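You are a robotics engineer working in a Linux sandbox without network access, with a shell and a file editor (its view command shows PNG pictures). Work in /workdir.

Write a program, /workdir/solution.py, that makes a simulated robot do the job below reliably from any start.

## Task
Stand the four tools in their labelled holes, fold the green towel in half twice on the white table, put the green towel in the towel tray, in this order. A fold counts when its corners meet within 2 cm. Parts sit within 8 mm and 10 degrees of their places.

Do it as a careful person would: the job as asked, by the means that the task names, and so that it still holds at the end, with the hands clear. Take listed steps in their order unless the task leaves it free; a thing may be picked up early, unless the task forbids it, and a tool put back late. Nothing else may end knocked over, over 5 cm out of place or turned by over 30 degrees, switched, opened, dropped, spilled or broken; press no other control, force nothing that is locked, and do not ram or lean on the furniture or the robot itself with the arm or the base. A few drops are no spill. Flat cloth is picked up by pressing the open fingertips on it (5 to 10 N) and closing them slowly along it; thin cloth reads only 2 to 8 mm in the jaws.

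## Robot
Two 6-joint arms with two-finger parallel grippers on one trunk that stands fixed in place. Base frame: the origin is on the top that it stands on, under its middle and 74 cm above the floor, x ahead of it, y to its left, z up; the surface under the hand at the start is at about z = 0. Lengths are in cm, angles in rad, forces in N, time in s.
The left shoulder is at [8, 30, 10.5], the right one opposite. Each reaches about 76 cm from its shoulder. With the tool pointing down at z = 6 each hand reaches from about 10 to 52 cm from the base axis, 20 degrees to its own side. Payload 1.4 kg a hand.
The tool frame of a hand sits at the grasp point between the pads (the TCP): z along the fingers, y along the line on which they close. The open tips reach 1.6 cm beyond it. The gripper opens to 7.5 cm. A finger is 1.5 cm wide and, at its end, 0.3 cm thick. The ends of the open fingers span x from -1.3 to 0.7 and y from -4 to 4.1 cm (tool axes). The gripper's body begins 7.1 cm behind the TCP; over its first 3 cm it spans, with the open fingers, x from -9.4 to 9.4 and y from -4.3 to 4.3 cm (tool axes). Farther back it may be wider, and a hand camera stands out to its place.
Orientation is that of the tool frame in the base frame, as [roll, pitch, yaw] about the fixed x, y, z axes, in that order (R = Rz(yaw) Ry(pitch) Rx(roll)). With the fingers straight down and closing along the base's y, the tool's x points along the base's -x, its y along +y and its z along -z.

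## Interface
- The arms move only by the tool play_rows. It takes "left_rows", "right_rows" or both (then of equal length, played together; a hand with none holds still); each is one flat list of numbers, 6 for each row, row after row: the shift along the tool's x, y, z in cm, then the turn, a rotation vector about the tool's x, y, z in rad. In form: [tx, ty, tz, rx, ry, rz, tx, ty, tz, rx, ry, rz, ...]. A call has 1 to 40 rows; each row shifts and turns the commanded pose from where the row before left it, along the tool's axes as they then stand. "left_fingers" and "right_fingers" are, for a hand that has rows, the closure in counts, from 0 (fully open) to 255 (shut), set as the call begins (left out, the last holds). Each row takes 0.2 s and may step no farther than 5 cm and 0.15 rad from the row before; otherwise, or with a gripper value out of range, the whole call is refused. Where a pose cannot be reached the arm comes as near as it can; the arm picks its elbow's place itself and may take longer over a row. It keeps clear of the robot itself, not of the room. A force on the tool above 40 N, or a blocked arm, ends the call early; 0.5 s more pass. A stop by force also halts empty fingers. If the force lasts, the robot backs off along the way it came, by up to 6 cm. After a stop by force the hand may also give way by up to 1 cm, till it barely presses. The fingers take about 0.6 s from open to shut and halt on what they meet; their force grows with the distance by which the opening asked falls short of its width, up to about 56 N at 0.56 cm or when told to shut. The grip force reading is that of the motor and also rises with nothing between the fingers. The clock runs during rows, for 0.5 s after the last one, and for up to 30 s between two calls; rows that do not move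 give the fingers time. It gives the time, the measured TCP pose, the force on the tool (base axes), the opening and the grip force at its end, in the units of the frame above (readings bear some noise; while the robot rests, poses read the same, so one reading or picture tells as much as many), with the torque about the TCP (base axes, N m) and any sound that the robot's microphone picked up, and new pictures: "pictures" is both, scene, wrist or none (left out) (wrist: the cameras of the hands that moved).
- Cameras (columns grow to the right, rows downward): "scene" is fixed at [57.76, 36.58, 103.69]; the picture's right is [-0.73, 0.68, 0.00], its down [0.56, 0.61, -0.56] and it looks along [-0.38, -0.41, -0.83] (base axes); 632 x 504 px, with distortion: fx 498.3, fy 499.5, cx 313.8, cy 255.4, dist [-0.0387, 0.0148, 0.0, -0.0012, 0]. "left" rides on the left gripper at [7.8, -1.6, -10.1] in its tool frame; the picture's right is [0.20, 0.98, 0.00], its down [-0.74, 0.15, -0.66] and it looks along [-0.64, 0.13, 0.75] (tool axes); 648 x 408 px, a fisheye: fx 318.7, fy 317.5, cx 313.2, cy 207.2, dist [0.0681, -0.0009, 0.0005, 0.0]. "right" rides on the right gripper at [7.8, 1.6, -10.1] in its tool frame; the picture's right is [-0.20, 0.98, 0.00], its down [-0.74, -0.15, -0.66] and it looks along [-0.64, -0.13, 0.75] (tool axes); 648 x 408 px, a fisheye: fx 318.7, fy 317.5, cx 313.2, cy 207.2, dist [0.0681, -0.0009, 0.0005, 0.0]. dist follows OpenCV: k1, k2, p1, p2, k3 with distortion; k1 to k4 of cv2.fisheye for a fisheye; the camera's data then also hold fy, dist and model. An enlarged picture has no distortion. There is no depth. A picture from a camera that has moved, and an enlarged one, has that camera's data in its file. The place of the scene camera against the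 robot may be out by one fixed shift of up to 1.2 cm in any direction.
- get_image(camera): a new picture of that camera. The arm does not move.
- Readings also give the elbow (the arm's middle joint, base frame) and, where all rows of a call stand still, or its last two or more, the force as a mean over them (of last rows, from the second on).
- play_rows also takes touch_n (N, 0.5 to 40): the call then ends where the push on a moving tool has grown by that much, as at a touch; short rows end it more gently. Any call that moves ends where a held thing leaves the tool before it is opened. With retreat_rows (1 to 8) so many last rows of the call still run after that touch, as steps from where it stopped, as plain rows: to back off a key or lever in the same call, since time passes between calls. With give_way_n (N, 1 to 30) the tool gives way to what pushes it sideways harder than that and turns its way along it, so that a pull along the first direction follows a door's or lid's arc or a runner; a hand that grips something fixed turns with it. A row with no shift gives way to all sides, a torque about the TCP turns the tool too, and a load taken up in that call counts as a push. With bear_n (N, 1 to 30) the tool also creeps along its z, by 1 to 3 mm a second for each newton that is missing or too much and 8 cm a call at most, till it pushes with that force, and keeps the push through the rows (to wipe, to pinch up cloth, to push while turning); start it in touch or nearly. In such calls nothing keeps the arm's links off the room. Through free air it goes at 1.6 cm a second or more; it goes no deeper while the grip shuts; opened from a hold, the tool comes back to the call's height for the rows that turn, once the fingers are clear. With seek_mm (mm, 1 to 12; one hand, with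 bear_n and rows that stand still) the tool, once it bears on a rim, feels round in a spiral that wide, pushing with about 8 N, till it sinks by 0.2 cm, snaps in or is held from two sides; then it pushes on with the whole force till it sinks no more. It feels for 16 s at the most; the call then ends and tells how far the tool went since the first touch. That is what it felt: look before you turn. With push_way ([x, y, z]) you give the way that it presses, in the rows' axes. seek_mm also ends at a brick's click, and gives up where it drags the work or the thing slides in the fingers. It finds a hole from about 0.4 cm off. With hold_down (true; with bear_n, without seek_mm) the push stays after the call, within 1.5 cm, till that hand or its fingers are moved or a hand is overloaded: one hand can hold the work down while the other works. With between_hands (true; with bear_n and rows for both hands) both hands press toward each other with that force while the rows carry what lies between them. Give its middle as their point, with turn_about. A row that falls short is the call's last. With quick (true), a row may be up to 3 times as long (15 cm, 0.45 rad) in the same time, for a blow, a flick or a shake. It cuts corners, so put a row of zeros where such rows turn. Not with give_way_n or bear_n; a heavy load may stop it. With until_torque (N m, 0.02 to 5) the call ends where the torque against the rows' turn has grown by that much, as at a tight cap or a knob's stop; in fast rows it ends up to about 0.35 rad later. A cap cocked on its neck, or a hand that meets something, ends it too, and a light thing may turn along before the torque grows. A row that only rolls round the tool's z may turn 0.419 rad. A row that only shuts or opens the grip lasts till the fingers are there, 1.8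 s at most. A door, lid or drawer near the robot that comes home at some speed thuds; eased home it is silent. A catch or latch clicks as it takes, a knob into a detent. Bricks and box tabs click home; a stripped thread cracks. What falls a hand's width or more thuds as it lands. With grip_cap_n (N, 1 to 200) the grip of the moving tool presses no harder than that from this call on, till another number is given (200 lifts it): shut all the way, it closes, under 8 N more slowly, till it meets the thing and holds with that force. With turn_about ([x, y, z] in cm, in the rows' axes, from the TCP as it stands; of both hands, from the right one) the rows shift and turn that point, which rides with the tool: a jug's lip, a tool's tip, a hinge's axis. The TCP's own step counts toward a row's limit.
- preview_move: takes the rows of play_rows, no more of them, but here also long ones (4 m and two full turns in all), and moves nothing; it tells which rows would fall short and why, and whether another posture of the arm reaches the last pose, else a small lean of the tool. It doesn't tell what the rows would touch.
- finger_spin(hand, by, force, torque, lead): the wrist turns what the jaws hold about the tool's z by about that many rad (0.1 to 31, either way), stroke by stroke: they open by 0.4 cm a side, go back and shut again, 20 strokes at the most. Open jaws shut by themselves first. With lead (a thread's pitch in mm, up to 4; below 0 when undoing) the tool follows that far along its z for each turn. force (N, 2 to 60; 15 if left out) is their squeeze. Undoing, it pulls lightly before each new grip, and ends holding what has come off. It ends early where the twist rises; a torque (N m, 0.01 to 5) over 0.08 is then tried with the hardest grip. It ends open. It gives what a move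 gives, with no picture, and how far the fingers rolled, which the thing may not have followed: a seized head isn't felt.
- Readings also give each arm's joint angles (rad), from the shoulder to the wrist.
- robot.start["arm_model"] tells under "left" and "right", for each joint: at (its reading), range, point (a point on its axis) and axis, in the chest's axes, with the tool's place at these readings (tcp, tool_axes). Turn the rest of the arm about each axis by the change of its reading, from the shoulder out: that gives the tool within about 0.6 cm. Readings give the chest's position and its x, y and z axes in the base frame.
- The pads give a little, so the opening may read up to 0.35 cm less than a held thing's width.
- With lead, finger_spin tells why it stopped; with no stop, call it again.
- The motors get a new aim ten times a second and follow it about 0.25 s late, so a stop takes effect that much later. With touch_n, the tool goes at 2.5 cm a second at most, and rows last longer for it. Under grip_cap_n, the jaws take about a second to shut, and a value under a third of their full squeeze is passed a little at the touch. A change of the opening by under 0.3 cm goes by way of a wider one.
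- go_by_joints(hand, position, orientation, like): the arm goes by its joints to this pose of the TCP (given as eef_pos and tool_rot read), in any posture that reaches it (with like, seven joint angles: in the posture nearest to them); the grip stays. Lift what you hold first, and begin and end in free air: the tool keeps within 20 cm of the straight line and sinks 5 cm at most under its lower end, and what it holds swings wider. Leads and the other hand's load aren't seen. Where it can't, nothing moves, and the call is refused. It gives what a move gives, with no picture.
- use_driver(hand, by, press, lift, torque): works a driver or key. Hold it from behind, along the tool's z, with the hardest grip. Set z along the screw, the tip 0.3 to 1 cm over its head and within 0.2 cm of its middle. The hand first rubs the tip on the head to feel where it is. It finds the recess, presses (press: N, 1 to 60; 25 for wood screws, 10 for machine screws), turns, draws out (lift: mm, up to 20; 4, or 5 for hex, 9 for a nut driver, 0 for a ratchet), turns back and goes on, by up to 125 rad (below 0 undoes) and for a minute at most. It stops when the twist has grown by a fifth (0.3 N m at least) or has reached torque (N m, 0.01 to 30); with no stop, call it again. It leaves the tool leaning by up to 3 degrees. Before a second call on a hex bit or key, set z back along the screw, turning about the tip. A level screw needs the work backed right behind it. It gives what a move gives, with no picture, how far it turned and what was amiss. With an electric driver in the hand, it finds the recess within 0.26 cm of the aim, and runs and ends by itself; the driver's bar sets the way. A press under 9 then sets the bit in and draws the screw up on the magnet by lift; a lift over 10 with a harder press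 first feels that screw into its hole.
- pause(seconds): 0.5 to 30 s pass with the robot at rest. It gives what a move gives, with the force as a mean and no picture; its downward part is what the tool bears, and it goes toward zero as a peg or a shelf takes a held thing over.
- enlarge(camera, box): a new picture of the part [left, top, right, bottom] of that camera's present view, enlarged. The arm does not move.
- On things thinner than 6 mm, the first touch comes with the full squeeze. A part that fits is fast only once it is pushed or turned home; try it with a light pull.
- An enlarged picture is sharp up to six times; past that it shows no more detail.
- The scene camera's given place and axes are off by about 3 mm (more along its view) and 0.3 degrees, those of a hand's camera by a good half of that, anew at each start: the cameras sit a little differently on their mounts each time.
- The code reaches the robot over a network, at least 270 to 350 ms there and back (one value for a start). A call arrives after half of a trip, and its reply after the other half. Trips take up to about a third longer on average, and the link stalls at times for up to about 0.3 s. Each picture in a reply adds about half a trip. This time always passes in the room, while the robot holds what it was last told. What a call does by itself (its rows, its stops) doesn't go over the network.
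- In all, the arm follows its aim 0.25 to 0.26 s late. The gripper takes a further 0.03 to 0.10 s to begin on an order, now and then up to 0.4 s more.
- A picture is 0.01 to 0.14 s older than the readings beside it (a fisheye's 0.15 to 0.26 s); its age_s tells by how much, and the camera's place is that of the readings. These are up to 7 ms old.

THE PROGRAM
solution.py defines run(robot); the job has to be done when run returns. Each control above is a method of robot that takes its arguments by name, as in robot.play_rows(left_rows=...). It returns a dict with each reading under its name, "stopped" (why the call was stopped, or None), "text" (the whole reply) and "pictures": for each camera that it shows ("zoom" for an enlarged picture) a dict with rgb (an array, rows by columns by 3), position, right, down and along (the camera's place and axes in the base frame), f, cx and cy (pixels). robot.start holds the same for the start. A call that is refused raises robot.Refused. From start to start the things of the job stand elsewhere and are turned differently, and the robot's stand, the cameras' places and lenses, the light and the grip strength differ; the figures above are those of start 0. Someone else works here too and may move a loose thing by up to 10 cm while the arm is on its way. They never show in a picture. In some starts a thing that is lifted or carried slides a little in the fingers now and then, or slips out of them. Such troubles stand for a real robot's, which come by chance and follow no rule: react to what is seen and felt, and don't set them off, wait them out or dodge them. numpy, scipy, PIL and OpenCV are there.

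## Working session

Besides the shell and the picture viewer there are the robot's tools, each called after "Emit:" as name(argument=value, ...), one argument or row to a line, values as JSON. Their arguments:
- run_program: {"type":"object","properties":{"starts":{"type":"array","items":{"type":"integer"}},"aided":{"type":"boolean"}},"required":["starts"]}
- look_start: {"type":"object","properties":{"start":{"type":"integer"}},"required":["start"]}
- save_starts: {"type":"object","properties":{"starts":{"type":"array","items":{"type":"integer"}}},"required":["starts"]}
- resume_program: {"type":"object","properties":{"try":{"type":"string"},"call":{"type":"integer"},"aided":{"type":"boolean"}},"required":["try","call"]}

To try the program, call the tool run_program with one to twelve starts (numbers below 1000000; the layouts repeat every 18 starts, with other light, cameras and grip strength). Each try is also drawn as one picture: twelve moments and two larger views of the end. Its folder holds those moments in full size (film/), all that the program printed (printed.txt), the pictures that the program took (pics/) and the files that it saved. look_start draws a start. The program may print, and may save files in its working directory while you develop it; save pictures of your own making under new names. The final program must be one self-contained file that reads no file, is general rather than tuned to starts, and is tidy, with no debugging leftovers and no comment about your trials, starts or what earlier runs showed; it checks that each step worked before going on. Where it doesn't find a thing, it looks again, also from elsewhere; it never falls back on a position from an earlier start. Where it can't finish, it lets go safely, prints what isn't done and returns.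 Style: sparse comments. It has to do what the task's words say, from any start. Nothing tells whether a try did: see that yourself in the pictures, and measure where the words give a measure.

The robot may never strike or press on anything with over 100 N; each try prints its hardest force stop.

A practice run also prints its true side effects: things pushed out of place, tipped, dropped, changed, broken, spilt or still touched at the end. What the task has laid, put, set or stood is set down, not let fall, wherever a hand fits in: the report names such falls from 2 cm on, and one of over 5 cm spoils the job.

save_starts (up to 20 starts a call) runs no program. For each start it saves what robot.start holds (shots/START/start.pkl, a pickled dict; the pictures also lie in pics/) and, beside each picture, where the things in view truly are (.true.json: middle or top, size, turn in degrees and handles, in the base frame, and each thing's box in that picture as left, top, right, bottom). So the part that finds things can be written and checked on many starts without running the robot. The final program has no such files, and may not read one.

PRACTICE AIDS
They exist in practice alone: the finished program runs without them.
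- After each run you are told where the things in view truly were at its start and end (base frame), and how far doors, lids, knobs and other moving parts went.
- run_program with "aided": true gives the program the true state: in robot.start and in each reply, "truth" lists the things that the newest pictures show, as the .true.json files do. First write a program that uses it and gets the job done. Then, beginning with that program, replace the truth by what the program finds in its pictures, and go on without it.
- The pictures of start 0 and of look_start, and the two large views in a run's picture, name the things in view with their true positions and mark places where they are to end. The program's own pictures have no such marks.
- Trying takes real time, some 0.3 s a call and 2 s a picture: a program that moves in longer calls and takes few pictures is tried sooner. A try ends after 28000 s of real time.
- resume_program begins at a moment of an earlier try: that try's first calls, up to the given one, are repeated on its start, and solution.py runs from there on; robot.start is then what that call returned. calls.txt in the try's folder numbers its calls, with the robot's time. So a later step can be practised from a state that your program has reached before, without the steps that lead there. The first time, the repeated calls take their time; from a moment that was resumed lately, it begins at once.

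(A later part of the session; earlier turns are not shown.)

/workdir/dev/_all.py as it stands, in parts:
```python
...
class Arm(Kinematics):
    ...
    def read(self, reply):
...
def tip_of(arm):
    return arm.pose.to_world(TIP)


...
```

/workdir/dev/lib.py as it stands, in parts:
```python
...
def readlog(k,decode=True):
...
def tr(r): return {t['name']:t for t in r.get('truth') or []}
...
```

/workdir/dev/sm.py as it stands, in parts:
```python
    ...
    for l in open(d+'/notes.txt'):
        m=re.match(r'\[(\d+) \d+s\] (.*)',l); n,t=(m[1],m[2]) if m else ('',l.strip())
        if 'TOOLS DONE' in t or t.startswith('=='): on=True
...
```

Emit:
run_program(
  starts=[36,37,38,39,40,41,42,43,44,45,46,47],
  aided=true,
)

```text
start 36: the program ran to its end; ended at 411 s after 194 calls; force stops 0; side effects: tw towel on the floor; picture: runs/057_start36/film.png
truly, at the start (base frame, cm): plate cleaner bottle middle [26.2, -31.0, 5.8], turned 92.0 degrees; bed glue tube middle [40.9, -28.5, 4.6], turned 108.0 degrees; nozzle needle tube middle [36.2, -41.9, 3.7], turned 69.0 degrees; nozzle brush middle [39.9, -46.7, 1.0], turned -95.0 degrees; green towel middle [26.6, -9.2, 1.6], its own corners [[21.3, -13.7, 0.1], [30.3, -19.5, 1.0], [28.5, 3.7, 0.1], [23.9, 1.1, 0.1]], 24% lying open; white table top [15.5, -14.0, 0.0], turned -90.0 degrees; tray top [28.4, 19.9, 0.4], turned 96.0 degrees; towel tray middle [28.4, 19.9, 1.3], turned 96.0 degrees; red motor plug middle [35.3, 43.8, 0.6], turned -180.0 degrees; blue motor plug middle [40.0, 48.8, 0.6], turned -180.0 degrees; green motor plug middle [25.9, 44.8, 0.6], turned -180.0 degrees; yellow motor plug middle [30.6, 49.8, 0.6], turned -180.0 degrees
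truly, at the end (base frame, cm): plate cleaner bottle middle [15.6, -53.4, 6.2], turned 22.0 degrees; bed glue tube middle [15.6, -48.4, 5.0], turned 38.0 degrees; nozzle needle tube middle [15.4, -43.8, 4.1], turned 18.0 degrees; nozzle brush middle [15.5, -39.3, 6.9], turned -19.0 degrees; green towel middle [51.5, 4.0, -73.1], its own corners [[71.0, 6.6, -73.9], [54.0, -11.8, -71.3], [36.6, -3.4, -73.1], [42.0, 10.9, -73.9]], 50% lying open; white table top [15.5, -14.0, 0.0], turned -90.0 degrees; tray top [28.4, 19.9, 0.4], turned 96.0 degrees; towel tray middle [28.4, 19.9, 1.3], turned 96.0 degrees; green motor plug middle [25.9, 44.8, 0.6], turned -180.0 degrees; red motor plug middle [35.3, 43.8, 0.6], turned -180.0 degrees; yellow motor plug middle [30.6, 49.8, 0.6], turned -180.0 degrees; wiring chart middle [-3.4, 66.0, 13.3], turned 90.0 degrees
max 35.8 35.8

start 37: the program ran to its end; ended at 582 s after 272 calls; force stops 0; side effects: none; picture: runs/057_start37/film.png
truly, at the start (base frame, cm): plate cleaner bottle middle [26.2, -37.7, 5.8], turned 55.0 degrees; bed glue tube middle [36.1, -43.5, 4.6], turned 63.0 degrees; nozzle needle tube middle [34.8, -34.1, 3.7], turned 107.0 degrees; nozzle brush middle [30.2, -56.7, 1.0], turned -65.0 degrees; green towel middle [26.6, -9.2, 1.6], its own corners [[21.3, -13.7, 0.1], [30.3, -19.5, 1.0], [28.5, 3.7, 0.1], [23.9, 1.1, 0.1]], 24% lying open; white table top [15.5, -14.0, 0.0], turned -90.0 degrees; tray top [28.8, 22.7, 0.4], turned 92.0 degrees; towel tray middle [28.8, 22.7, 1.3], turned 92.0 degrees; red motor plug middle [35.3, 43.8, 0.6], turned -180.0 degrees; blue motor plug middle [40.0, 48.8, 0.6], turned -180.0 degrees; green motor plug middle [25.9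, 44.8, 0.6], turned -180.0 degrees; yellow motor plug middle [30.6, 49.8, 0.6], turned -180.0 degrees
truly, at the end (base frame, cm): plate cleaner bottle middle [15.6, -53.4, 6.2], turned 5.0 degrees; bed glue tube middle [15.6, -48.3, 5.0], turned 23.0 degrees; nozzle needle tube middle [15.6, -43.8, 4.1], turned 47.0 degrees; nozzle brush middle [15.6, -39.4, 6.9], turned -20.0 degrees; green towel middle [29.2, 24.9, 1.1], its own corners [[37.2, 16.5, 0.5], [36.9, 18.3, 1.0], [35.9, 14.9, 0.5], [30.2, 23.0, 0.9]], 26% lying open; white table top [15.5, -14.0, 0.0], turned -90.0 degrees; tray top [28.8, 22.7, 0.4], turned 92.0 degrees; towel tray middle [28.8, 22.7, 1.3], turned 92.0 degrees; green motor plug middle [25.9, 44.8, 0.6], turned -180.0 degrees; red motor plug middle [35.3, 43.8, 0.6], turned -180.0 degrees; yellow motor plug middle [30.6, 49.8, 0.6], turned -180.0 degrees; blue motor plug middle [40.0, 48.8, 0.6], turned -180.0 degrees; wiring chart middle [-3.4, 66.0, 13.3], turned 90.0 degrees
max 9.9 9.9

start 38: the program ran to its end; ended at 928 s after 445 calls; force stops 0; side effects: none; picture: runs/057_start38/film.png
truly, at the start (base frame, cm): plate cleaner bottle middle [38.5, -26.3, 5.8], turned 109.0 degrees; bed glue tube middle [33.1, -35.1, 4.6], turned 111.0 degrees; nozzle needle tube middle [38.6, -40.3, 3.7], turned 83.0 degrees; nozzle brush middle [32.1, -53.7, 1.0], turned -82.0 degrees; green towel middle [26.6, -9.2, 1.6], its own corners [[21.3, -13.7, 0.1], [30.3, -19.5, 1.0], [28.5, 3.7, 0.1], [23.9, 1.1, 0.1]], 24% lying open; tray top [31.0, 21.3, 0.4], turned 87.0 degrees; towel tray middle [31.0, 21.3, 1.3], turned 87.0 degrees; red motor plug middle [35.3, 43.8, 0.6], turned -180.0 degrees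; blue motor plug middle [40.0, 48.8, 0.6], turned -180.0 degrees; green motor plug middle [25.9, 44.8, 0.6], turned -180.0 degrees; yellow motor plug middle [30.6, 49.8, 0.6], turned -180.0 degrees
truly, at the end (base frame, cm): plate cleaner bottle middle [15.4, -53.4, 6.2], turned 42.0 degrees; bed glue tube middle [15.4, -48.4, 5.0], turned 62.0 degrees; nozzle needle tube middle [15.6, -43.9, 4.1], turned 33.0 degrees; nozzle brush middle [15.6, -39.4, 6.9], turned -18.0 degrees; green towel middle [39.5, -33.1, 0.5], its own corners [[46.5, -42.4, 0.1], [45.9, -42.8, 0.2], [45.6, -42.9, 1.0], [46.6, -41.9, 0.8]], 26% lying open; white table top [15.5, -14.0, 0.0], turned -90.0 degrees; tray top [31.0, 21.3, 0.4], turned 87.0 degrees; towel tray middle [31.0, 21.3, 1.3], turned 87.0 degrees; green motor plug middle [25.9, 44.8, 0.6], turned -180.0 degrees; red motor plug middle [35.3, 43.8, 0.6], turned -180.0 degrees; yellow motor plug middle [30.6, 49.8, 0.6], turned -180.0 degrees; wiring chart middle [-3.4, 66.0, 13.3], turned 90.0 degrees
max 1.4 1.4

start 39: the program ran to its end; ended at 799 s after 393 calls; force stops 0; side effects: none; picture: runs/057_start39/film.png
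truly, at the start (base frame, cm): plate cleaner bottle middle [37.3, -34.4, 5.8], turned 69.0 degrees; bed glue tube middle [30.6, -31.3, 4.6], turned 106.0 degrees; nozzle needle tube middle [33.7, -40.3, 3.7], turned 119.0 degrees; nozzle brush middle [27.8, -55.7, 1.0], turned -99.0 degrees; green towel middle [26.6, -9.2, 1.6], its own corners [[21.3, -13.7, 0.1], [30.3, -19.5, 1.0], [28.5, 3.7, 0.1], [23.9, 1.1, 0.1]], 24% lying open; white table top [15.5, -14.0, 0.0], turned -90.0 degrees; tray top [28.2, 20.7, 0.4], turned 83.0 degrees; towel tray middle [28.2, 20.7, 1.3], turned 83.0 degrees; red motor plug middle [35.3, 43.8, 0.6], turned -180.0 degrees; blue motor plug middle [40.0, 48.8, 0.6], turned -180.0 degrees; green motor plug middle [25.9, 44.8, 0.6], turned -180.0 degrees; yellow motor plug middle [30.6, 49.8, 0.6], turned -180.0 degrees
truly, at the end (base frame, cm): plate cleaner bottle middle [15.6, -53.4, 6.2], turned 8.0 degrees; bed glue tube middle [15.5, -48.5, 5.0], turned 46.0 degrees; nozzle needle tube middle [15.5, -43.9, 4.1], turned 79.0 degrees; nozzle brush middle [15.5, -39.2, 6.9], turned -19.0 degrees; green towel middle [31.0, 20.5, 1.0], its own corners [[38.6, 9.9, 0.5], [38.6, 10.5, 0.8], [37.8, 10.6, 1.0], [40.4, 24.6, 0.5]], 28% lying open; white table top [15.5, -14.0, 0.0], turned -90.0 degrees; tray top [28.2, 20.7, 0.4], turned 83.0 degrees; green motor plug middle [25.9, 44.8, 0.6], turned -180.0 degrees; towel tray middle [28.2, 20.7, 1.3], turned 83.0 degrees; red motor plug middle [35.3, 43.8, 0.6], turned -180.0 degrees; yellow motor plug middle [30.6, 49.8, 0.6], turned -180.0 degrees; blue motor plug middle [40.0, 48.8, 0.6], turned -180.0 degrees; wiring chart middle [-3.4, 66.0, 13.3], turned 90.0 degrees
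max 14.8 14.8

start 40: the program ran to its end; ended at 682 s after 288 calls; force stops 0; side effects: none; picture: runs/057_start40/film.png
truly, at the start (base frame, cm): plate cleaner bottle middle [26.1, -28.1, 5.8], turned 116.0 degrees; bed glue tube middle [33.8, -38.1, 4.6], turned 105.0 degrees; nozzle needle tube middle [26.3, -47.2, 3.7], turned 93.0 degrees; nozzle brush middle [32.8, -53.0, 1.0], turned -110.0 degrees; green towel middle [26.6, -9.2, 1.6], its own corners [[21.3, -13.7, 0.1], [30.3, -19.5, 1.0], [28.5, 3.7, 0.1], [23.9, 1.1, 0.1]], 24% lying open; white table top [15.5, -14.0, 0.0], turned -90.0 degrees; tray top [30.0, 16.4, 0.4], turned 87.0 degrees; red motor plug middle [35.3, 43.8, 0.6], turned -180.0 degrees; towel tray middle [30.0, 16.4, 1.3], turned 87.0 degrees; blue motor plug middle [40.0, 48.8, 0.6], turned -180.0 degrees; green motor plug middle [25.9, 44.8, 0.6], turned -180.0 degrees; yellow motor plug middle [30.6, 49.8, 0.6], turned -180.0 degrees
truly, at the end (base frame, cm): plate cleaner bottle middle [15.6, -53.3, 6.2], turned 46.0 degrees; bed glue tube middle [15.5, -48.4, 5.0], turned 54.0 degrees; nozzle needle tube middle [15.5, -43.8, 4.1], turned 62.0 degrees; nozzle brush middle [15.5, -39.4, 6.9], turned -18.0 degrees; green towel middle [30.2, -23.9, 1.1], its own corners [[30.3, -23.7, 0.5], [30.9, -1.7, 0.2], [34.7, -39.6, 0.6], [45.1, -35.3, 0.1]], 34% lying open; white table top [15.5, -14.0, 0.0], turned -90.0 degrees; tray top [30.0, 16.4, 0.4], turned 87.0 degrees; green motor plug middle [25.9, 44.8, 0.6], turned -180.0 degrees; towel tray middle [30.0, 16.4, 1.3], turned 87.0 degrees; red motor plug middle [35.3, 43.8, 0.6], turned -180.0 degrees; yellow motor plug middle [30.6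, 49.8, 0.6], turned -180.0 degrees; blue motor plug middle [40.0, 48.8, 0.6], turned -180.0 degrees; wiring chart middle [-3.4, 66.0, 13.3], turned 90.0 degrees
max 38.1 38.1

start 41: the program ran to its end; ended at 802 s after 352 calls; force stops 0; side effects: tw towel is still touched; picture: runs/057_start41/film.png
truly, at the start (base frame, cm): plate cleaner bottle middle [28.3, -34.4, 5.8], turned 105.0 degrees; bed glue tube middle [26.8, -28.8, 4.6], turned 83.0 degrees; nozzle needle tube middle [25.1, -40.9, 3.7], turned 64.0 degrees; nozzle brush middle [40.3, -41.1, 1.0], turned -110.0 degrees; green towel middle [26.6, -9.2, 1.6], its own corners [[21.3, -13.7, 0.1], [30.3, -19.5, 1.0], [28.5, 3.7, 0.1], [23.9, 1.1, 0.1]], 24% lying open; white table top [15.5, -14.0, 0.0], turned -90.0 degrees; tray top [32.7, 21.3, 0.4], turned 97.0 degrees; towel tray middle [32.7, 21.3, 1.3], turned 97.0 degrees; red motor plug middle [35.3, 43.8, 0.6], turned -180.0 degrees; blue motor plug middle [40.0, 48.8, 0.6], turned -180.0 degrees; green motor plug middle [25.9, 44.8, 0.6], turned -180.0 degrees; yellow motor plug middle [30.6, 49.8, 0.6], turned -180.0 degrees
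truly, at the end (base frame, cm): plate cleaner bottle middle [15.5, -53.3, 6.2], turned 46.0 degrees; bed glue tube middle [15.5, -48.4, 5.0], turned -27.0 degrees; nozzle needle tube middle [15.7, -43.9, 4.1], turned 34.0 degrees; nozzle brush middle [15.7, -39.3, 6.9], turned -19.0 degrees; green towel middle [-4.4, 10.1, 2.1], its own corners [[-11.5, 14.9, 0.7], [-5.5, 11.8, 0.1], [-3.6, 4.6, 0.5], [-2.3, 6.6, 0.9]], 20% lying open; white table top [15.5, -14.0, 0.0], turned -90.0 degrees; tray top [32.7, 21.3, 0.4], turned 97.0 degrees; towel tray middle [32.7, 21.3, 1.3], turned 97.0 degrees; green motor plug middle [25.9, 44.8, 0.6], turned -180.0 degrees
max 13.0 13.0

start 42: the program ran to its end; ended at 693 s after 336 calls; force stops 0; side effects: none; picture: runs/057_start42/film.png
truly, at the start (base frame, cm): plate cleaner bottle middle [28.0, -38.0, 5.8], turned 69.0 degrees; bed glue tube middle [23.9, -26.7, 4.6], turned 115.0 degrees; nozzle needle tube middle [29.0, -44.7, 3.7], turned 59.0 degrees; nozzle brush middle [36.1, -51.3, 1.0], turned -88.0 degrees; green towel middle [26.6, -9.2, 1.6], its own corners [[21.3, -13.7, 0.1], [30.3, -19.5, 1.0], [28.5, 3.7, 0.1], [23.9, 1.1, 0.1]], 24% lying open; white table top [15.5, -14.0, 0.0], turned -90.0 degrees; tray top [32.5, 20.6, 0.4], turned 94.0 degrees; towel tray middle [32.5, 20.6, 1.3], turned 94.0 degrees; red motor plug middle [35.3, 43.8, 0.6], turned -180.0 degrees; blue motor plug middle [40.0, 48.8, 0.6], turned -180.0 degrees; green motor plug middle [25.9, 44.8, 0.6], turned -180.0 degrees; yellow motor plug middle [30.6, 49.8, 0.6], turned -180.0 degrees
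truly, at the end (base frame, cm): plate cleaner bottle middle [15.4, -53.3, 6.2], turned 22.0 degrees; bed glue tube middle [15.6, -48.4, 5.0], turned 40.0 degrees; nozzle needle tube middle [15.5, -43.8, 4.1], turned 19.0 degrees; nozzle brush middle [15.5, -39.2, 6.9], turned -19.0 degrees; green towel middle [32.2, 21.5, 0.8], its own corners [[38.9, 12.1, 2.0], [38.0, 11.9, 1.8], [38.6, 11.8, 0.7], [38.5, 11.7, 0.5]], 26% lying open; white table top [15.5, -14.0, 0.0], turned -90.0 degrees; tray top [32.5, 21.0, 0.4], turned 94.0 degrees; green motor plug middle [25.9, 44.8, 0.6], turned -180.0 degrees; towel tray middle [32.5, 21.0, 1.3], turned 94.0 degrees; red motor plug middle [35.3, 43.8, 0.6], turned -180.0 degrees; yellow motor plug middle [30.6, 49.8, 0.6], turned -180.0 degrees; blue motor plug middle [40.0, 48.8, 0.6], turned -180.0 degrees; wiring chart middle [-3.4, 66.0, 13.3], turned 90.0 degrees
max 0.9 1.6

start 43: the program ran to its end; ended at 878 s after 419 calls; force stops 0; side effects: none; picture: runs/057_start43/film.png
truly, at the start (base frame, cm): plate cleaner bottle middle [37.5, -31.1, 5.8], turned 72.0 degrees; bed glue tube middle [24.8, -28.8, 4.6], turned 71.0 degrees; nozzle needle tube middle [24.6, -46.6, 3.7], turned 96.0 degrees; nozzle brush middle [40.6, -48.8, 1.0], turned -93.0 degrees; green towel middle [26.6, -9.2, 1.6], its own corners [[21.3, -13.7, 0.1], [30.3, -19.5, 1.0], [28.5, 3.7, 0.1], [23.9, 1.1, 0.1]], 24% lying open; white table top [15.5, -14.0, 0.0], turned -90.0 degrees; tray top [27.2, 21.5, 0.4], turned 97.0 degrees; towel tray middle [27.2, 21.5, 1.3], turned 97.0 degrees; red motor plug middle [35.3, 43.8, 0.6], turned -180.0 degrees; blue motor plug middle [40.0, 48.8, 0.6],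 turned -180.0 degrees; green motor plug middle [25.9, 44.8, 0.6], turned -180.0 degrees; yellow motor plug middle [30.6, 49.8, 0.6], turned -180.0 degrees
truly, at the end (base frame, cm): plate cleaner bottle middle [15.5, -53.4, 6.2], turned 1.0 degrees; bed glue tube middle [15.4, -48.4, 5.0], turned 1.0 degrees; nozzle needle tube middle [15.4, -43.8, 4.1], turned 65.0 degrees; nozzle brush middle [15.7, -39.2, 6.9], turned -21.0 degrees; green towel middle [39.3, -17.1, 0.3], its own corners [[45.1, 3.0, 0.2], [43.7, 2.1, 0.3], [47.4, -35.6, 1.1], [48.1, -36.5, 0.1]], 52% lying open; white table top [15.5, -14.0, 0.0], turned -90.0 degrees; tray top [27.2, 21.5, 0.4], turned 97.0 degrees; towel tray middle [27.2, 21.5, 1.3], turned 97.0 degrees; green motor plug middle [25.9, 44.8, 0.6], turned -180.0 degrees; red motor plug middle [35.3, 43.8, 0.6], turned -180.0 degrees; yellow motor plug middle [30.6, 49.8, 0.6], turned -180.0 degrees; blue motor plug middle [40.0, 48.8, 0.6], turned -180.0 degrees; wiring chart middle [-3.4, 66.0, 13.3], turned 90.0 degrees
max 39.6 39.6

start 44: the program ran to its end; ended at 855 s after 404 calls; force stops 0; side effects: none; picture: runs/057_start44/film.png
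truly, at the start (base frame, cm): plate cleaner bottle middle [37.6, -27.2, 5.8], turned 119.0 degrees; bed glue tube middle [26.5, -30.3, 4.6], turned 78.0 degrees; nozzle needle tube middle [42.7, -36.2, 3.7], turned 59.0 degrees; nozzle brush middle [25.7, -58.2, 1.0], turned -77.0 degrees; green towel middle [26.6, -9.2, 1.6], its own corners [[21.3, -13.7, 0.1], [30.3, -19.5, 1.0], [28.5, 3.7, 0.1], [23.9, 1.1, 0.1]], 24% lying open; tray top [33.0, 21.9, 0.4], turned 94.0 degrees; towel tray middle [33.0, 21.9, 1.3], turned 94.0 degrees; red motor plug middle [35.3, 43.8, 0.6], turned -180.0 degrees; blue motor plug middle [40.0, 48.8, 0.6], turned -180.0 degrees; green motor plug middle [25.9, 44.8, 0.6], turned -180.0 degrees; yellow motor plug middle [30.6, 49.8, 0.6], turned -180.0 degrees
truly, at the end (base frame, cm): plate cleaner bottle middle [15.6, -53.3, 6.2], turned 50.0 degrees; bed glue tube middle [15.5, -48.3, 5.0], turned 17.0 degrees; nozzle needle tube middle [15.5, -43.8, 4.1], turned -1.0 degrees; nozzle brush middle [15.5, -39.4, 6.9], turned -18.0 degrees; green towel middle [30.7, -16.7, 2.5], its own corners [[27.2, -17.2, 0.1], [23.7, -11.9, 0.4], [35.2, -10.4, 0.1], [31.4, -16.1, 0.1]], 14% lying open; white table top [15.5, -14.0, 0.0], turned -90.0 degrees; tray top [33.0, 21.9, 0.4], turned 94.0 degrees; towel tray middle [33.0, 21.9, 1.3], turned 94.0 degrees; green motor plug middle [25.9, 44.8, 0.6], turned -180.0 degrees; red motor plug middle [35.3, 43.8, 0.6], turned -180.0 degrees; yellow motor plug middle [30.6, 49.8, 0.6], turned -180.0 degrees; blue motor plug middle [40.0, 48.8, 0.6], turned -180.0 degrees; wiring chart middle [-3.4, 66.0, 13.3], turned 90.0 degrees
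max 11.6 11.6

start 45: the program ran to its end; ended at 732 s after 326 calls; force stops 0; side effects: none; picture: runs/057_start45/film.png
truly, at the start (base frame, cm): plate cleaner bottle middle [34.2, -31.4, 5.8], turned 68.0 degrees; bed glue tube middle [41.4, -32.8, 4.6], turned 80.0 degrees; nozzle needle tube middle [33.7, -38.6, 3.7], turned 81.0 degrees; nozzle brush middle [38.2, -50.8, 1.0], turned -93.0 degrees; green towel middle [26.6, -9.2, 1.6], its own corners [[21.3, -13.7, 0.1], [30.3, -19.5, 1.0], [28.5, 3.7, 0.1], [23.9, 1.1, 0.1]], 24% lying open; white table top [15.5, -14.0, 0.0], turned -90.0 degrees; tray top [33.7, 18.7, 0.4], turned 80.0 degrees; towel tray middle [33.7, 18.7, 1.3], turned 80.0 degrees; red motor plug middle [35.3, 43.8, 0.6], turned -180.0 degrees; blue motor plug middle [40.0, 48.8, 0.6], turned -180.0 degrees; green motor plug middle [25.9, 44.8, 0.6], turned -180.0 degrees; yellow motor plug middle [30.6, 49.8, 0.6], turned -180.0 degrees
truly, at the end (base frame, cm): plate cleaner bottle middle [15.6, -53.3, 6.2], turned -1.0 degrees; bed glue tube middle [15.4, -48.3, 5.0], turned 19.0 degrees; nozzle needle tube middle [15.5, -43.8, 4.1], turned 41.0 degrees; nozzle brush middle [15.2, -39.5, 6.9], turned -21.0 degrees; green towel middle [42.9, -27.3, 0.7], its own corners [[50.2, -37.7, 0.2], [48.8, -37.5, 0.3], [48.9, -38.8, 0.3], [53.7, -24.1, -1.1]], 30% lying open; white table top [15.5, -14.0, 0.0], turned -90.0 degrees; tray top [33.7, 18.7, 0.4], turned 80.0 degrees; towel tray middle [33.7, 18.7, 1.3], turned 80.0 degrees; wiring chart middle [-3.4, 66.0, 13.3], turned 90.0 degrees
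max 15.5 15.5

start 46: the program ran to its end; ended at 814 s after 368 calls; force stops 0; side effects: none; picture: runs/057_start46/film.png
truly, at the start (base frame, cm): plate cleaner bottle middle [37.9, -27.9, 5.8], turned 121.0 degrees; bed glue tube middle [37.0, -39.8, 4.6], turned 82.0 degrees; nozzle needle tube middle [33.6, -35.2, 3.7], turned 78.0 degrees; nozzle brush middle [28.9, -53.0, 1.0], turned -109.0 degrees; green towel middle [26.6, -9.2, 1.6], its own corners [[21.3, -13.7, 0.1], [30.3, -19.5, 1.0], [28.5, 3.7, 0.1], [23.9, 1.1, 0.1]], 24% lying open; white table top [15.5, -14.0, 0.0], turned -90.0 degrees; tray top [31.5, 18.1, 0.4], turned 83.0 degrees; towel tray middle [31.5, 18.1, 1.3], turned 83.0 degrees; red motor plug middle [35.3, 43.8, 0.6], turned -180.0 degrees; blue motor plug middle [40.0, 48.8, 0.6], turned -180.0 degrees; green motor plug middle [25.9, 44.8, 0.6], turned -180.0 degrees; yellow motor plug middle [30.6, 49.8, 0.6], turned -180.0 degrees
truly, at the end (base frame, cm): plate cleaner bottle middle [15.6, -53.3, 6.2], turned 49.0 degrees; bed glue tube middle [15.4, -48.4, 5.0], turned 32.0 degrees; nozzle needle tube middle [15.6, -44.0, 4.1], turned 28.0 degrees; nozzle brush middle [15.6, -39.4, 6.9], turned -20.0 degrees; green towel middle [29.1, -19.1, 1.1], its own corners [[34.2, -39.9, 0.1], [40.2, -26.9, 0.1], [32.0, -1.5, 1.0], [33.3, -1.4, 0.1]], 34% lying open; white table top [15.5, -14.0, 0.0], turned -90.0 degrees; tray top [31.5, 18.1, 0.4], turned 83.0 degrees; green motor plug middle [25.9, 44.8, 0.6], turned -180.0 degrees; towel tray middle [31.5, 18.1, 1.3], turned 83.0 degrees; red motor plug middle [35.3, 43.8, 0.6], turned -180.0 degrees; yellow motor plug middle [30.6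, 49.8, 0.6], turned -180.0 degrees; blue motor plug middle [40.0, 48.8, 0.6], turned -180.0 degrees; wiring chart middle [-3.4, 66.0, 13.3], turned 90.0 degrees
max 38.5 38.5

start 47: the program ran to its end; ended at 702 s after 343 calls; force stops 0; side effects: none; picture: runs/057_start47/film.png
truly, at the start (base frame, cm): plate cleaner bottle middle [26.9, -33.2, 5.8], turned 92.0 degrees; bed glue tube middle [44.4, -32.7, 4.6], turned 79.0 degrees; nozzle needle tube middle [27.9, -41.3, 3.7], turned 116.0 degrees; nozzle brush middle [40.1, -43.4, 1.0], turned -89.0 degrees; green towel middle [26.6, -9.2, 1.6], its own corners [[21.3, -13.7, 0.1], [30.3, -19.5, 1.0], [28.5, 3.7, 0.1], [23.9, 1.1, 0.1]], 24% lying open; white table top [15.5, -14.0, 0.0], turned -90.0 degrees; tray top [27.2, 22.0, 0.4], turned 96.0 degrees; towel tray middle [27.2, 22.0, 1.3], turned 96.0 degrees; red motor plug middle [35.3, 43.8, 0.6], turned -180.0 degrees; blue motor plug middle [40.0, 48.8, 0.6], turned -180.0 degrees; green motor plug middle [25.9, 44.8, 0.6], turned -180.0 degrees; yellow motor plug middle [30.6, 49.8, 0.6], turned -180.0 degrees
truly, at the end (base frame, cm): plate cleaner bottle middle [15.6, -53.3, 6.2], turned 29.0 degrees; bed glue tube middle [15.4, -48.4, 5.0], turned 7.0 degrees; nozzle needle tube middle [15.5, -43.8, 4.1], turned 76.0 degrees; nozzle brush middle [15.6, -39.3, 6.9], turned -18.0 degrees; green towel middle [29.7, -16.2, 2.2], its own corners [[28.0, -18.3, 6.7], [35.3, -18.6, 1.6], [35.0, -13.4, 0.1], [23.1, -24.2, 2.0]], 16% lying open; white table top [15.5, -14.0, 0.0], turned -90.0 degrees; tray top [27.2, 22.0, 0.4], turned 96.0 degrees; towel tray middle [27.2, 22.0, 1.3], turned 96.0 degrees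; green motor plug middle [25.9, 44.8, 0.6], turned -180.0 degrees; red motor plug middle [35.3, 43.8, 0.6], turned -180.0 degrees; yellow motor plug middle [30.6, 49.8, 0.6], turned -180.0 degrees; wiring chart middle [-3.4, 66.0, 13.3], turned 90.0 degrees
max 16.1 16.2
```

```bash
cd /workdir && python3 dev/sm.py 57
```

```text
36: @82 UNRAVEL g.13 <the lifted towel is not to be seen> <the towel is not to be seen> <the towel is not to be seen> <the towel is not to be seen> <the towel is not to be seen> <the towel is not to be seen> <the towel is not to be seen> <the towel is not to be seen> <the towel is not to be seen> <the towel is not to be seen> <the towel is not to be seen> <the towel is not to be seen> <the towel is not to be seen> <the towel is not to be seen> <the towel is not to be seen> <the towel is not to be seen> <the towel is not to be seen> <the towel is not to be seen> <the towel is not to be seen> <the towel is not to be seen> <the towel is not to be seen> <the towel is not to be seen> <the towel is not to be seen> <the towel is not to be seen> <the towel is not to be seen> <the towel is not to be seen> <the towel is not to be seen> <the towel is not to be seen> NOTDONE NOTDONE max 35.8 35.8 real time 511 cpu 141
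37: @102 UNRAVEL g.16 c128:0.17 span134:45.6 g.19 @160 FOLD_ONCE g.23,.17 @208 FOLD_TWICE g.26 @231 PUT_AWAY g.37 @272 LIES_IN_TRAY max 9.9 9.9 real time 804 cpu 27
38: @111 UNRAVEL g.21 c135:0.00 c149:0.02 c163:0.26 span172:45.2 g.25 @200 UNRAVEL g.18 c224:0.20 span229:45.6 g.14 @260 FOLD_ONCE g.16,.01 <the right hand does not hold the towel> @281 FOLD_ONCE g.17,.04 <the right hand does not hold the towel> @311 FOLD_ONCE g.19,.0 <the right hand does not hold the towel> @346 SMOOTH g.25,.22 @380 FOLD_ONCE g.17,.28 @421 FOLD_TWICE g.22 @445 PUT_AWAY max 1.4 1.4 real time 1360 cpu 40
39: @97 UNRAVEL g.17 c121:0.19 span127:45.5 @135 SMOOTH g.22,.27 @167 FOLD_ONCE g.01,.14 <the left hand does not hold the towel> @214 FOLD_ONCE g.0,.2 <the left hand does not hold the towel> @255 FOLD_ONCE g.06,.24 <the left hand does not hold the towel> @288 FOLD_ONCE g.17,.17 @330 FOLD_TWICE g.19 @352 PUT_AWAY g.15 @393 LIES_IN_TRAY max 14.8 14.8 real time 1029 cpu 39
40: @85 UNRAVEL g.19 c109:0.19 span114:45.6 g.0 <the right hand does not hold the towel> @133 SMOOTH g.23,.19 @158 UNRAVEL g.23 c184:0.94 c197:0.12 span202:45.4 g.28 @233 UNRAVEL g.21 c258:0.18 span263:45.5 g.16 @288 UNRAVEL max 38.1 38.1 real time 1006 cpu 27
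41: @89 UNRAVEL g.2 c116:0.18 span122:45.5 g.27 @149 FOLD_ONCE g.15,.01 <the right hand does not hold the towel> @170 FOLD_ONCE g.22,.17 @209 FOLD_TWICE g.18 @230 UNRAVEL g.26 c255:0.96 c268:0.35 span276:41.0 g.2 @301 UNRAVEL g.23 <the towel's lowest corner is not to be made ou> <the towel is not to be seen> <the towel is not to be seen> <the towel is not to be seen> @352 UNRAVEL max 13.0 13.0 real time 1249 cpu 52
42: <the brush is no longer where it was> @94 UNRAVEL g.21 c121:0.19 span126:45.3 g.0 <the right hand does not hold the towel> @146 SMOOTH g.22,.22 @174 FOLD_ONCE g.23,.03 <the right hand does not hold the towel> @227 FOLD_ONCE g.21,.18 @275 FOLD_TWICE g.26 @300 PUT_AWAY g.21 @336 LIES_IN_TRAY max 0.9 1.6 real time 1029 cpu 33
43: @87 UNRAVEL g.16 c114:0.20 span122:45.0 g.2 @147 SMOOTH g.71,.24 @178 SMOOTH g.31,.25 @205 UNRAVEL g.12 c231:0.19 span236:45.5 g.24 @265 FOLD_ONCE g.0,.17 <the left hand does not hold the towel> @307 FOLD_ONCE g.19,.18 @351 FOLD_TWICE g.0 <the right hand does not hold the towel> @370 FOLD_TWICE g.03 <the right hand does not hold the towel> @385 FOLD_TWICE g.0 <the right hand does not hold the towel> @402 FOLD_TWICE g.01 <the right hand does not hold the towel> @419 FOLD_TWICE max 39.6 39.6 real time 1311 cpu 40
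44: @100 UNRAVEL g.2 c125:0.19 span130:45.2 g.19 @156 FOLD_ONCE g.15,.23 @203 FOLD_TWICE g.18 @230 UNRAVEL g.32 c258:0.20 span265:44.2 g.17 @289 FOLD_ONCE g.17,.18 @351 FOLD_TWICE g.17 @381 UNRAVEL g.21 <out of the left hand's reach> @404 UNRAVEL max 11.6 11.6 real time 1203 cpu 35
45: @88 UNRAVEL g.22 c117:0.19 span125:44.6 g.25 @149 UNRAVEL g.18 c178:0.20 span183:45.3 g.22 @215 FOLD_ONCE g.14,.2 @266 FOLD_TWICE g.0 <the right hand does not hold the towel> @284 FOLD_TWICE g.15 @306 UNRAVEL g2.61 <the right hand does not hold the towel> @326 UNRAVEL max 15.5 15.5 real time 1109 cpu 31
46: @116 UNRAVEL g.16 c137:0.04 c152:0.00 c171:2.38 <the towel's lowest corner was not caught> @180 UNRAVEL g.23 c210:0.01 c224:0.18 span234:45.4 g.0 <the left hand does not hold the towel> @254 SMOOTH g.18,.32 @286 UNRAVEL g.28 c307:0.25 span313:45.4 g.19 @337 SMOOTH g.3,.18 @368 UNRAVEL max 38.5 38.5 real time 1219 cpu 32
47: <the plate cleaner does not go into its hole> @184 UNRAVEL g.17 c209:0.18 span214:45.8 g.28 @241 UNRAVEL g.3 c273:0.02 c287:0.00 c301:0.03 c315:0.00 <the towel's lowest corner was not caught> @325 UNRAVEL g.01 <the right hand does not hold the towel> @343 UNRAVEL max 16.1 16.2 real time 972 cpu 30
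```

```bash
cd /workdir && cat > dev/nt.py <<'E'
# nt.py run start from to [width]: notes between log call numbers
import sys,re
r,s,a,b=map(int,sys.argv[1:5]); w=int(sys.argv[5]) if len(sys.argv)>5 else 170; n=0
for l in open('/workdir/runs/%03d_start%d/notes.txt'%(r,s)):
    m=re.match(r'\[(\d+) \d+s\] (.*)',l)
    if m: n=int(m[1]); l='%d %s'%(n,m[2])
    if a<=n<=b and '==' not in l: print(re.sub(r'[ ]+',' ',l.replace(', ',',').replace('(','').replace(')','').rstrip())[:w])
E
python3 dev/nt.py 57 36 90 112; echo; python3 dev/nt.py 57 41 312 345; python3 - <<'E'
exec(open('/workdir/dev/lib.py').read())
for s,a,b in ((36,92,110),(41,318,342)):
    L=readlog((57,s),False); A=[Arm(n,L[0][3]) for n in ('left','right')]
    for n,name,kw,r in L[1:b]:
        for x in A: x.read(r)
        if n>=a: print(n,name[:4],[k[0] for k in kw if k.endswith('rows')],r.get('clock'),tip_of(A[0]).round(),tip_of(A[1]).round(),A[1].opening,(tr(r).get('green towel') or {}).get('centre'))
E
```

```text
93 match [ 1.1 -1.9] 0.868
93 down ['right',[-0.12, 0.68],-0.108,0.008]
96 gripped [0.13] [[21.3,-13.8,0.1],[29.1,-20.3,1.2],[28.5,3.7,0.1],[23.9,1.1,0.1]]
101 sighted [ 34.06 -31.54 26.58] 95.45 [[32.9,-21.1,38.2],[29.8,-20.1,61.2],[29.5,-19.2,29.3],[26.1,-16.7,19.1]]
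105 sighted [ 35.47 -44.77 13.53] 77.411 [[32.8,-20.8,38.1],[29.8,-20.1,61.2],[29.2,-22.7,29.7],[25.5,-20.3,19.4]]
Trying again: the lifted towel is not to be seen
 ! 108 None ['right hand out of reach,approached as far as the arm can: row 14 row 14: the arm would meet the other arm; short by 1.9 cm and 0.07 rad']
Trying again: the towel is not to be seen
Trying again: the towel is not to be seen
Trying again: the towel is not to be seen
Trying again: the towel is not to be seen
Trying again: the towel is not to be seen
Trying again: the towel is not to be seen
Trying again: the towel is not to be seen
Trying again: the towel is not to be seen
Trying again: the towel is not to be seen
Trying again: the towel is not to be seen
Trying again: the towel is not to be seen
Trying again: the towel is not to be seen
Trying again: the towel is not to be seen
Trying again: the towel is not to be seen
Trying again: the towel is not to be seen
Trying again: the towel is not to be seen
Trying again: the towel is not to be seen
Trying again: the towel is not to be seen
Trying again: the towel is not to be seen
Trying again: the towel is not to be seen
Trying again: the towel is not to be seen
Trying again: the towel is not to be seen
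Trying again: the towel is not to be seen
Trying again: the towel is not to be seen
Trying again: the towel is not to be seen
Trying again: the towel is not to be seen
Trying again: the towel is not to be seen
Not done: the towel is not folded twice
Not done: the folded towel is not in the tray
END rel [[20.1,6.0,-0.9],[3.1,-12.4,1.8],[-14.3,-4.0,-0.0],[-8.9,10.3,-0.9]] max 35.8 35.8 real time 511 cpu 141

314 gripped [0.23] [[34.4,-3.7,0.3],[31.5,-2.7,0.5],[32.2,-40.1,0.8],[31.8,-39.5,0.4]]
319 sighted [ 34.83 -31.04 31.99] 63.383 [[24.2,-24.6,29.3],[27.4,-26.8,32.0],[28.2,-20.0,63.1],[28.3,-19.2,63.2]]
323 sighted [ 43.25 -40.22 19.54] 105.989 [[28.0,-30.3,30.4],[30.1,-30.2,33.0],[28.2,-20.0,63.1],[28.2,-19.2,63.2]]
327 sighted [ 43.71 -54.05 49.98] 61.78 [[25.7,-24.3,28.1],[22.5,-25.3,31.4],[28.2,-20.0,63.2],[28.2,-19.2,63.2]]
Trying again: the towel's lowest corner is not to be made out
 ! 328 None ['right hand out of reach,approached as far as the arm can: row 11 row 11: the arm would meet the other arm; short by 1.1 cm and 0.017 rad']
Trying again: the towel is not to be seen
Trying again: the towel is not to be seen
Trying again: the towel is not to be seen
92 play ['r'] 195.6 [21. 30. 16.] [ 29. -19.  -0.] 4.46 [26.6, -9.2, 1.6]
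93 get_ [] None [21. 30. 16.] [ 29. -19.  -0.] 4.46 [26.6, -9.2, 1.6]
94 play ['r'] 200.9 [21. 30. 16.] [ 29. -19.  -0.] 0.21 [26.6, -9.2, 1.7]
95 play ['r'] 201.9 [21. 30. 16.] [ 29. -19.  -0.] 0.13 [26.6, -9.2, 1.7]
96 play ['r'] 203.1 [21. 30. 16.] [ 28. -19.   0.] 0.13 [26.6, -9.2, 1.7]
97 play ['r'] 209.3 [21. 30. 16.] [ 30. -19.  62.] 0.13 [31.2, -17.4, 41.5]
98 play ['l'] 214.4 [31. -3. 18.] [ 30. -19.  62.] 0.13 [31.2, -17.6, 41.5]
99 get_ [] None [31. -3. 18.] [ 30. -19.  62.] 0.13 [31.1, -17.6, 41.5]
100 play ['l'] 217.4 [23. -8. 17.] [ 30. -19.  62.] 0.13 [31.2, -17.6, 41.5]
101 get_ [] None [23. -8. 17.] [ 30. -19.  62.] 0.13 [31.2, -17.6, 41.5]
102 play ['l'] 221.5 [ 34. -16.  29.] [ 30. -19.  62.] 0.13 [32.4, -18.1, 41.6]
103 get_ [] None [ 34. -16.  29.] [ 30. -19.  62.] 0.13 [32.5, -18.1, 41.6]
104 play ['l'] 224.4 [ 27. -20.  28.] [ 30. -19.  62.] 0.13 [30.6, -18.6, 41.6]
105 get_ [] None [ 27. -20.  28.] [ 30. -19.  62.] 0.13 [30.6, -18.8, 41.6]
106 play ['l'] 228.2 [ 37. -29.  16.] [ 30. -19.  62.] 0.13 [33.5, -20.6, 42.0]
107 get_ [] None [ 37. -29.  16.] [ 30. -19.  62.] 0.13 [33.5, -20.6, 42.0]
108 play ['r'] 232.5 [ 37. -29.  16.] [ 31. -19.  37.] 0.13 [32.6, -19.2, 33.0]
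109 play ['r'] 234.2 [ 37. -29.  16.] [ 31. -19.  37.] 4.53 [32.5, -19.2, 33.0]
318 play ['l'] 708.8 [23. -8. 17.] [ 31. -19.  61.] 0.24 [29.2, -17.0, 46.1]
319 get_ [] None [23. -8. 17.] [ 31. -19.  61.] 0.24 [29.1, -17.0, 46.1]
320 play ['l'] 713.1 [ 35. -15.  34.] [ 31. -19.  61.] 0.24 [30.0, -17.1, 46.3]
321 get_ [] None [ 35. -15.  34.] [ 31. -19.  61.] 0.24 [30.0, -17.1, 46.3]
322 play ['l'] 716.1 [ 27. -19.  34.] [ 31. -19.  61.] 0.24 [28.0, -18.9, 46.3]
323 get_ [] None [ 27. -19.  34.] [ 31. -19.  61.] 0.24 [27.9, -18.9, 46.3]
324 play ['l'] 720.6 [ 43. -24.  22.] [ 31. -19.  61.] 0.24 [31.4, -19.6, 46.2]
325 get_ [] None [ 43. -24.  22.] [ 31. -19.  61.] 0.24 [31.4, -19.6, 46.2]
326 play ['l'] 723.7 [ 35. -29.  21.] [ 31. -19.  61.] 0.24 [27.8, -21.4, 45.9]
327 get_ [] None [ 35. -29.  21.] [ 31. -19.  61.] 0.24 [27.8, -21.4, 45.9]
328 play ['r'] 727.4 [ 35. -29.  21.] [ 31. -18.  42.] 0.23 [28.8, -19.9, 38.2]
329 play ['r'] 729.0 [ 35. -29.  21.] [ 31. -18.  42.] 4.5 [28.4, -20.2, 38.2]
330 play ['r'] 730.7 [ 35. -29.  21.] [ 31. -18.  47.] 4.5 [27.9, -20.0, 37.7]
331 play ['l'] 738.5 [21. 30. 16.] [ 31. -18.  47.] 4.5 [26.1, 28.2, 35.1]
332 play ['r'] 743.1 [21. 30. 16.] [ 22. -30.  17.] 4.5 [26.1, 28.2, 35.0]
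333 get_ [] None [21. 30. 16.] [ 22. -30.  17.] 4.5 [26.1, 28.2, 35.0]
334 play ['l'] 750.0 [ 6. 15. 16.] [ 21. -30.  17.] 4.5 [1.8, 8.5, 34.2]
335 get_ [] None [ 6. 15. 16.] [ 21. -30.  17.] 4.5 [1.8, 8.5, 34.2]
336 get_ [] None [ 6. 15. 16.] [ 21. -30.  17.] 4.5 [1.8, 8.5, 34.2]
337 play ['l'] 758.6 [21. 30. 16.] [ 21. -30.  17.] 4.5 [27.0, 28.3, 34.6]
338 get_ [] None [21. 30. 16.] [ 21. -30.  17.] 4.5 [27.0, 28.3, 34.6]
339 play ['l'] 765.3 [ 6. 15. 16.] [ 21. -30.  17.] 4.5 [1.9, 8.4, 34.0]
340 get_ [] None [ 6. 15. 16.] [ 21. -30.  17.] 4.5 [1.8, 8.4, 34.0]
341 get_ [] None [ 6. 15. 16.] [ 21. -30.  17.] 4.5 [1.8, 8.4, 34.0]
```

View /workdir/runs/057_start36/film.png

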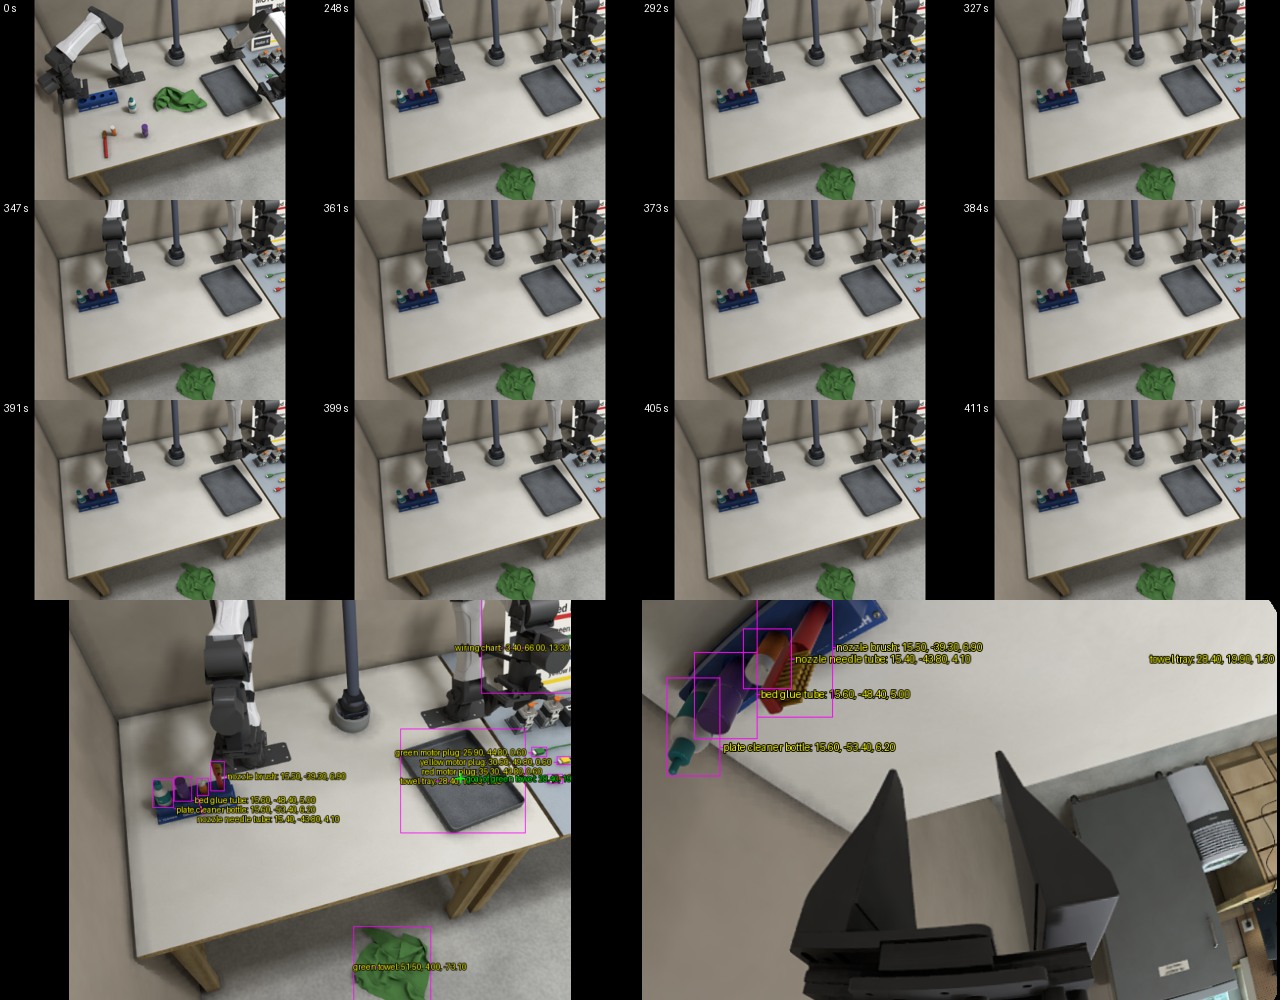

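```bash
cd /workdir && python3 dev/lm.py 4 380 full 57_36 99 101 57_41 317 319 57_38 133 147 57_46 135 150 169 208 57_47 271 285; for s in 38 46 47; do grep -E "near|caught" runs/057_start$s/notes.txt | python3 -c "
import sys,re
for l in sys.stdin:
    if '[[' not in l: continue
    c=eval(l[l.rindex('[['):]); print(l[:l.rindex('[[')], sorted(c,key=lambda p:p[2])[0])"; done
```

```text
[131 267s] near [ 23.29 -15.17  26.48]  [23.0, -13.6, 25.1]
[135 278s] caught 0.00 [[24.3, -17.3, 28.0]]  [24.8, -18.4, 25.7]
[144 292s] near [ 23.22 -15.52  26.48]  [22.8, -13.8, 25.0]
[149 304s] caught 0.02 [[24.3, -18.2, 28.3]]  [24.6, -19.4, 25.9]
[158 318s] near [ 23.29 -15.58  26.49]  [22.8, -13.7, 25.0]
[163 330s] caught 0.26 [[24.6, -18.9, 28.6]]  [25.0, -17.2, 26.2]
[219 463s] near [ 31.15 -12.29  18.3 ]  [30.6, -10.9, 16.9]
[224 475s] caught 0.20 [[32.4, -14.3, 19.5]]  [31.0, -10.6, 17.7]
[132 272s] near [ 26.74 -16.79  20.38]  [27.6, -19.2, 20.7]
[137 285s] caught 0.04 [[27.7, -19.0, 21.6]]  [27.4, -19.5, 20.7]
[146 299s] near [ 26.74 -16.52  20.29]  [27.8, -19.1, 20.6]
[152 312s] caught 0.00 [[27.9, -19.1, 21.8]]  [27.7, -19.6, 20.7]
[166 338s] near [ 28.11 -18.23  20.45]  [27.9, -18.8, 20.6]
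[171 350s] caught 2.38 [[29.9, -22.1, 22.8]]  [28.9, -19.7, 21.5]
[205 432s] near [ 36.08 -15.86  26.07]  [36.2, -16.8, 26.3]
[210 445s] caught 0.01 [[37.5, -17.7, 27.2]]  [37.5, -18.0, 26.8]
[219 458s] near [ 36.05 -16.35  25.93]  [35.6, -16.7, 26.2]
[224 471s] caught 0.18 [[37.6, -18.8, 27.5]]  [37.1, -20.3, 27.4]
[302 650s] near [ 32.07 -13.8   19.68]  [32.0, -14.7, 19.6]
[307 662s] caught 0.25 [[33.3, -15.7, 20.8]]  [32.3, -15.0, 19.6]
[205 404s] near [ 25.72 -23.14  16.05]  [26.6, -21.3, 13.3]
[209 416s] caught 0.18 [[26.6, -25.4, 17.1]]  [27.2, -23.8, 13.4]
[267 550s] near [ 33.32 -11.24  23.  ]  [34.3, -10.5, 20.5]
[273 564s] caught 0.02 [[34.6, -13.2, 24.1]]  [37.3, -13.6, 21.0]
[282 577s] near [ 34.59 -12.46  22.85]  [34.4, -10.3, 20.5]
[287 590s] caught 0.00 [[36.2, -14.9, 24.4]]  [38.0, -15.6, 21.5]
[296 603s] near [ 34.18 -11.95  22.88]  [34.5, -10.4, 20.5]
[301 616s] caught 0.03 [[36.2, -14.9, 24.8]]  [38.6, -15.6, 21.4]
[310 629s] near [ 34.22 -12.01  22.91]  [34.5, -10.4, 20.5]
[315 642s] caught 0.00 [[36.6, -15.4, 25.2]]  [39.1, -16.3, 21.6]
```

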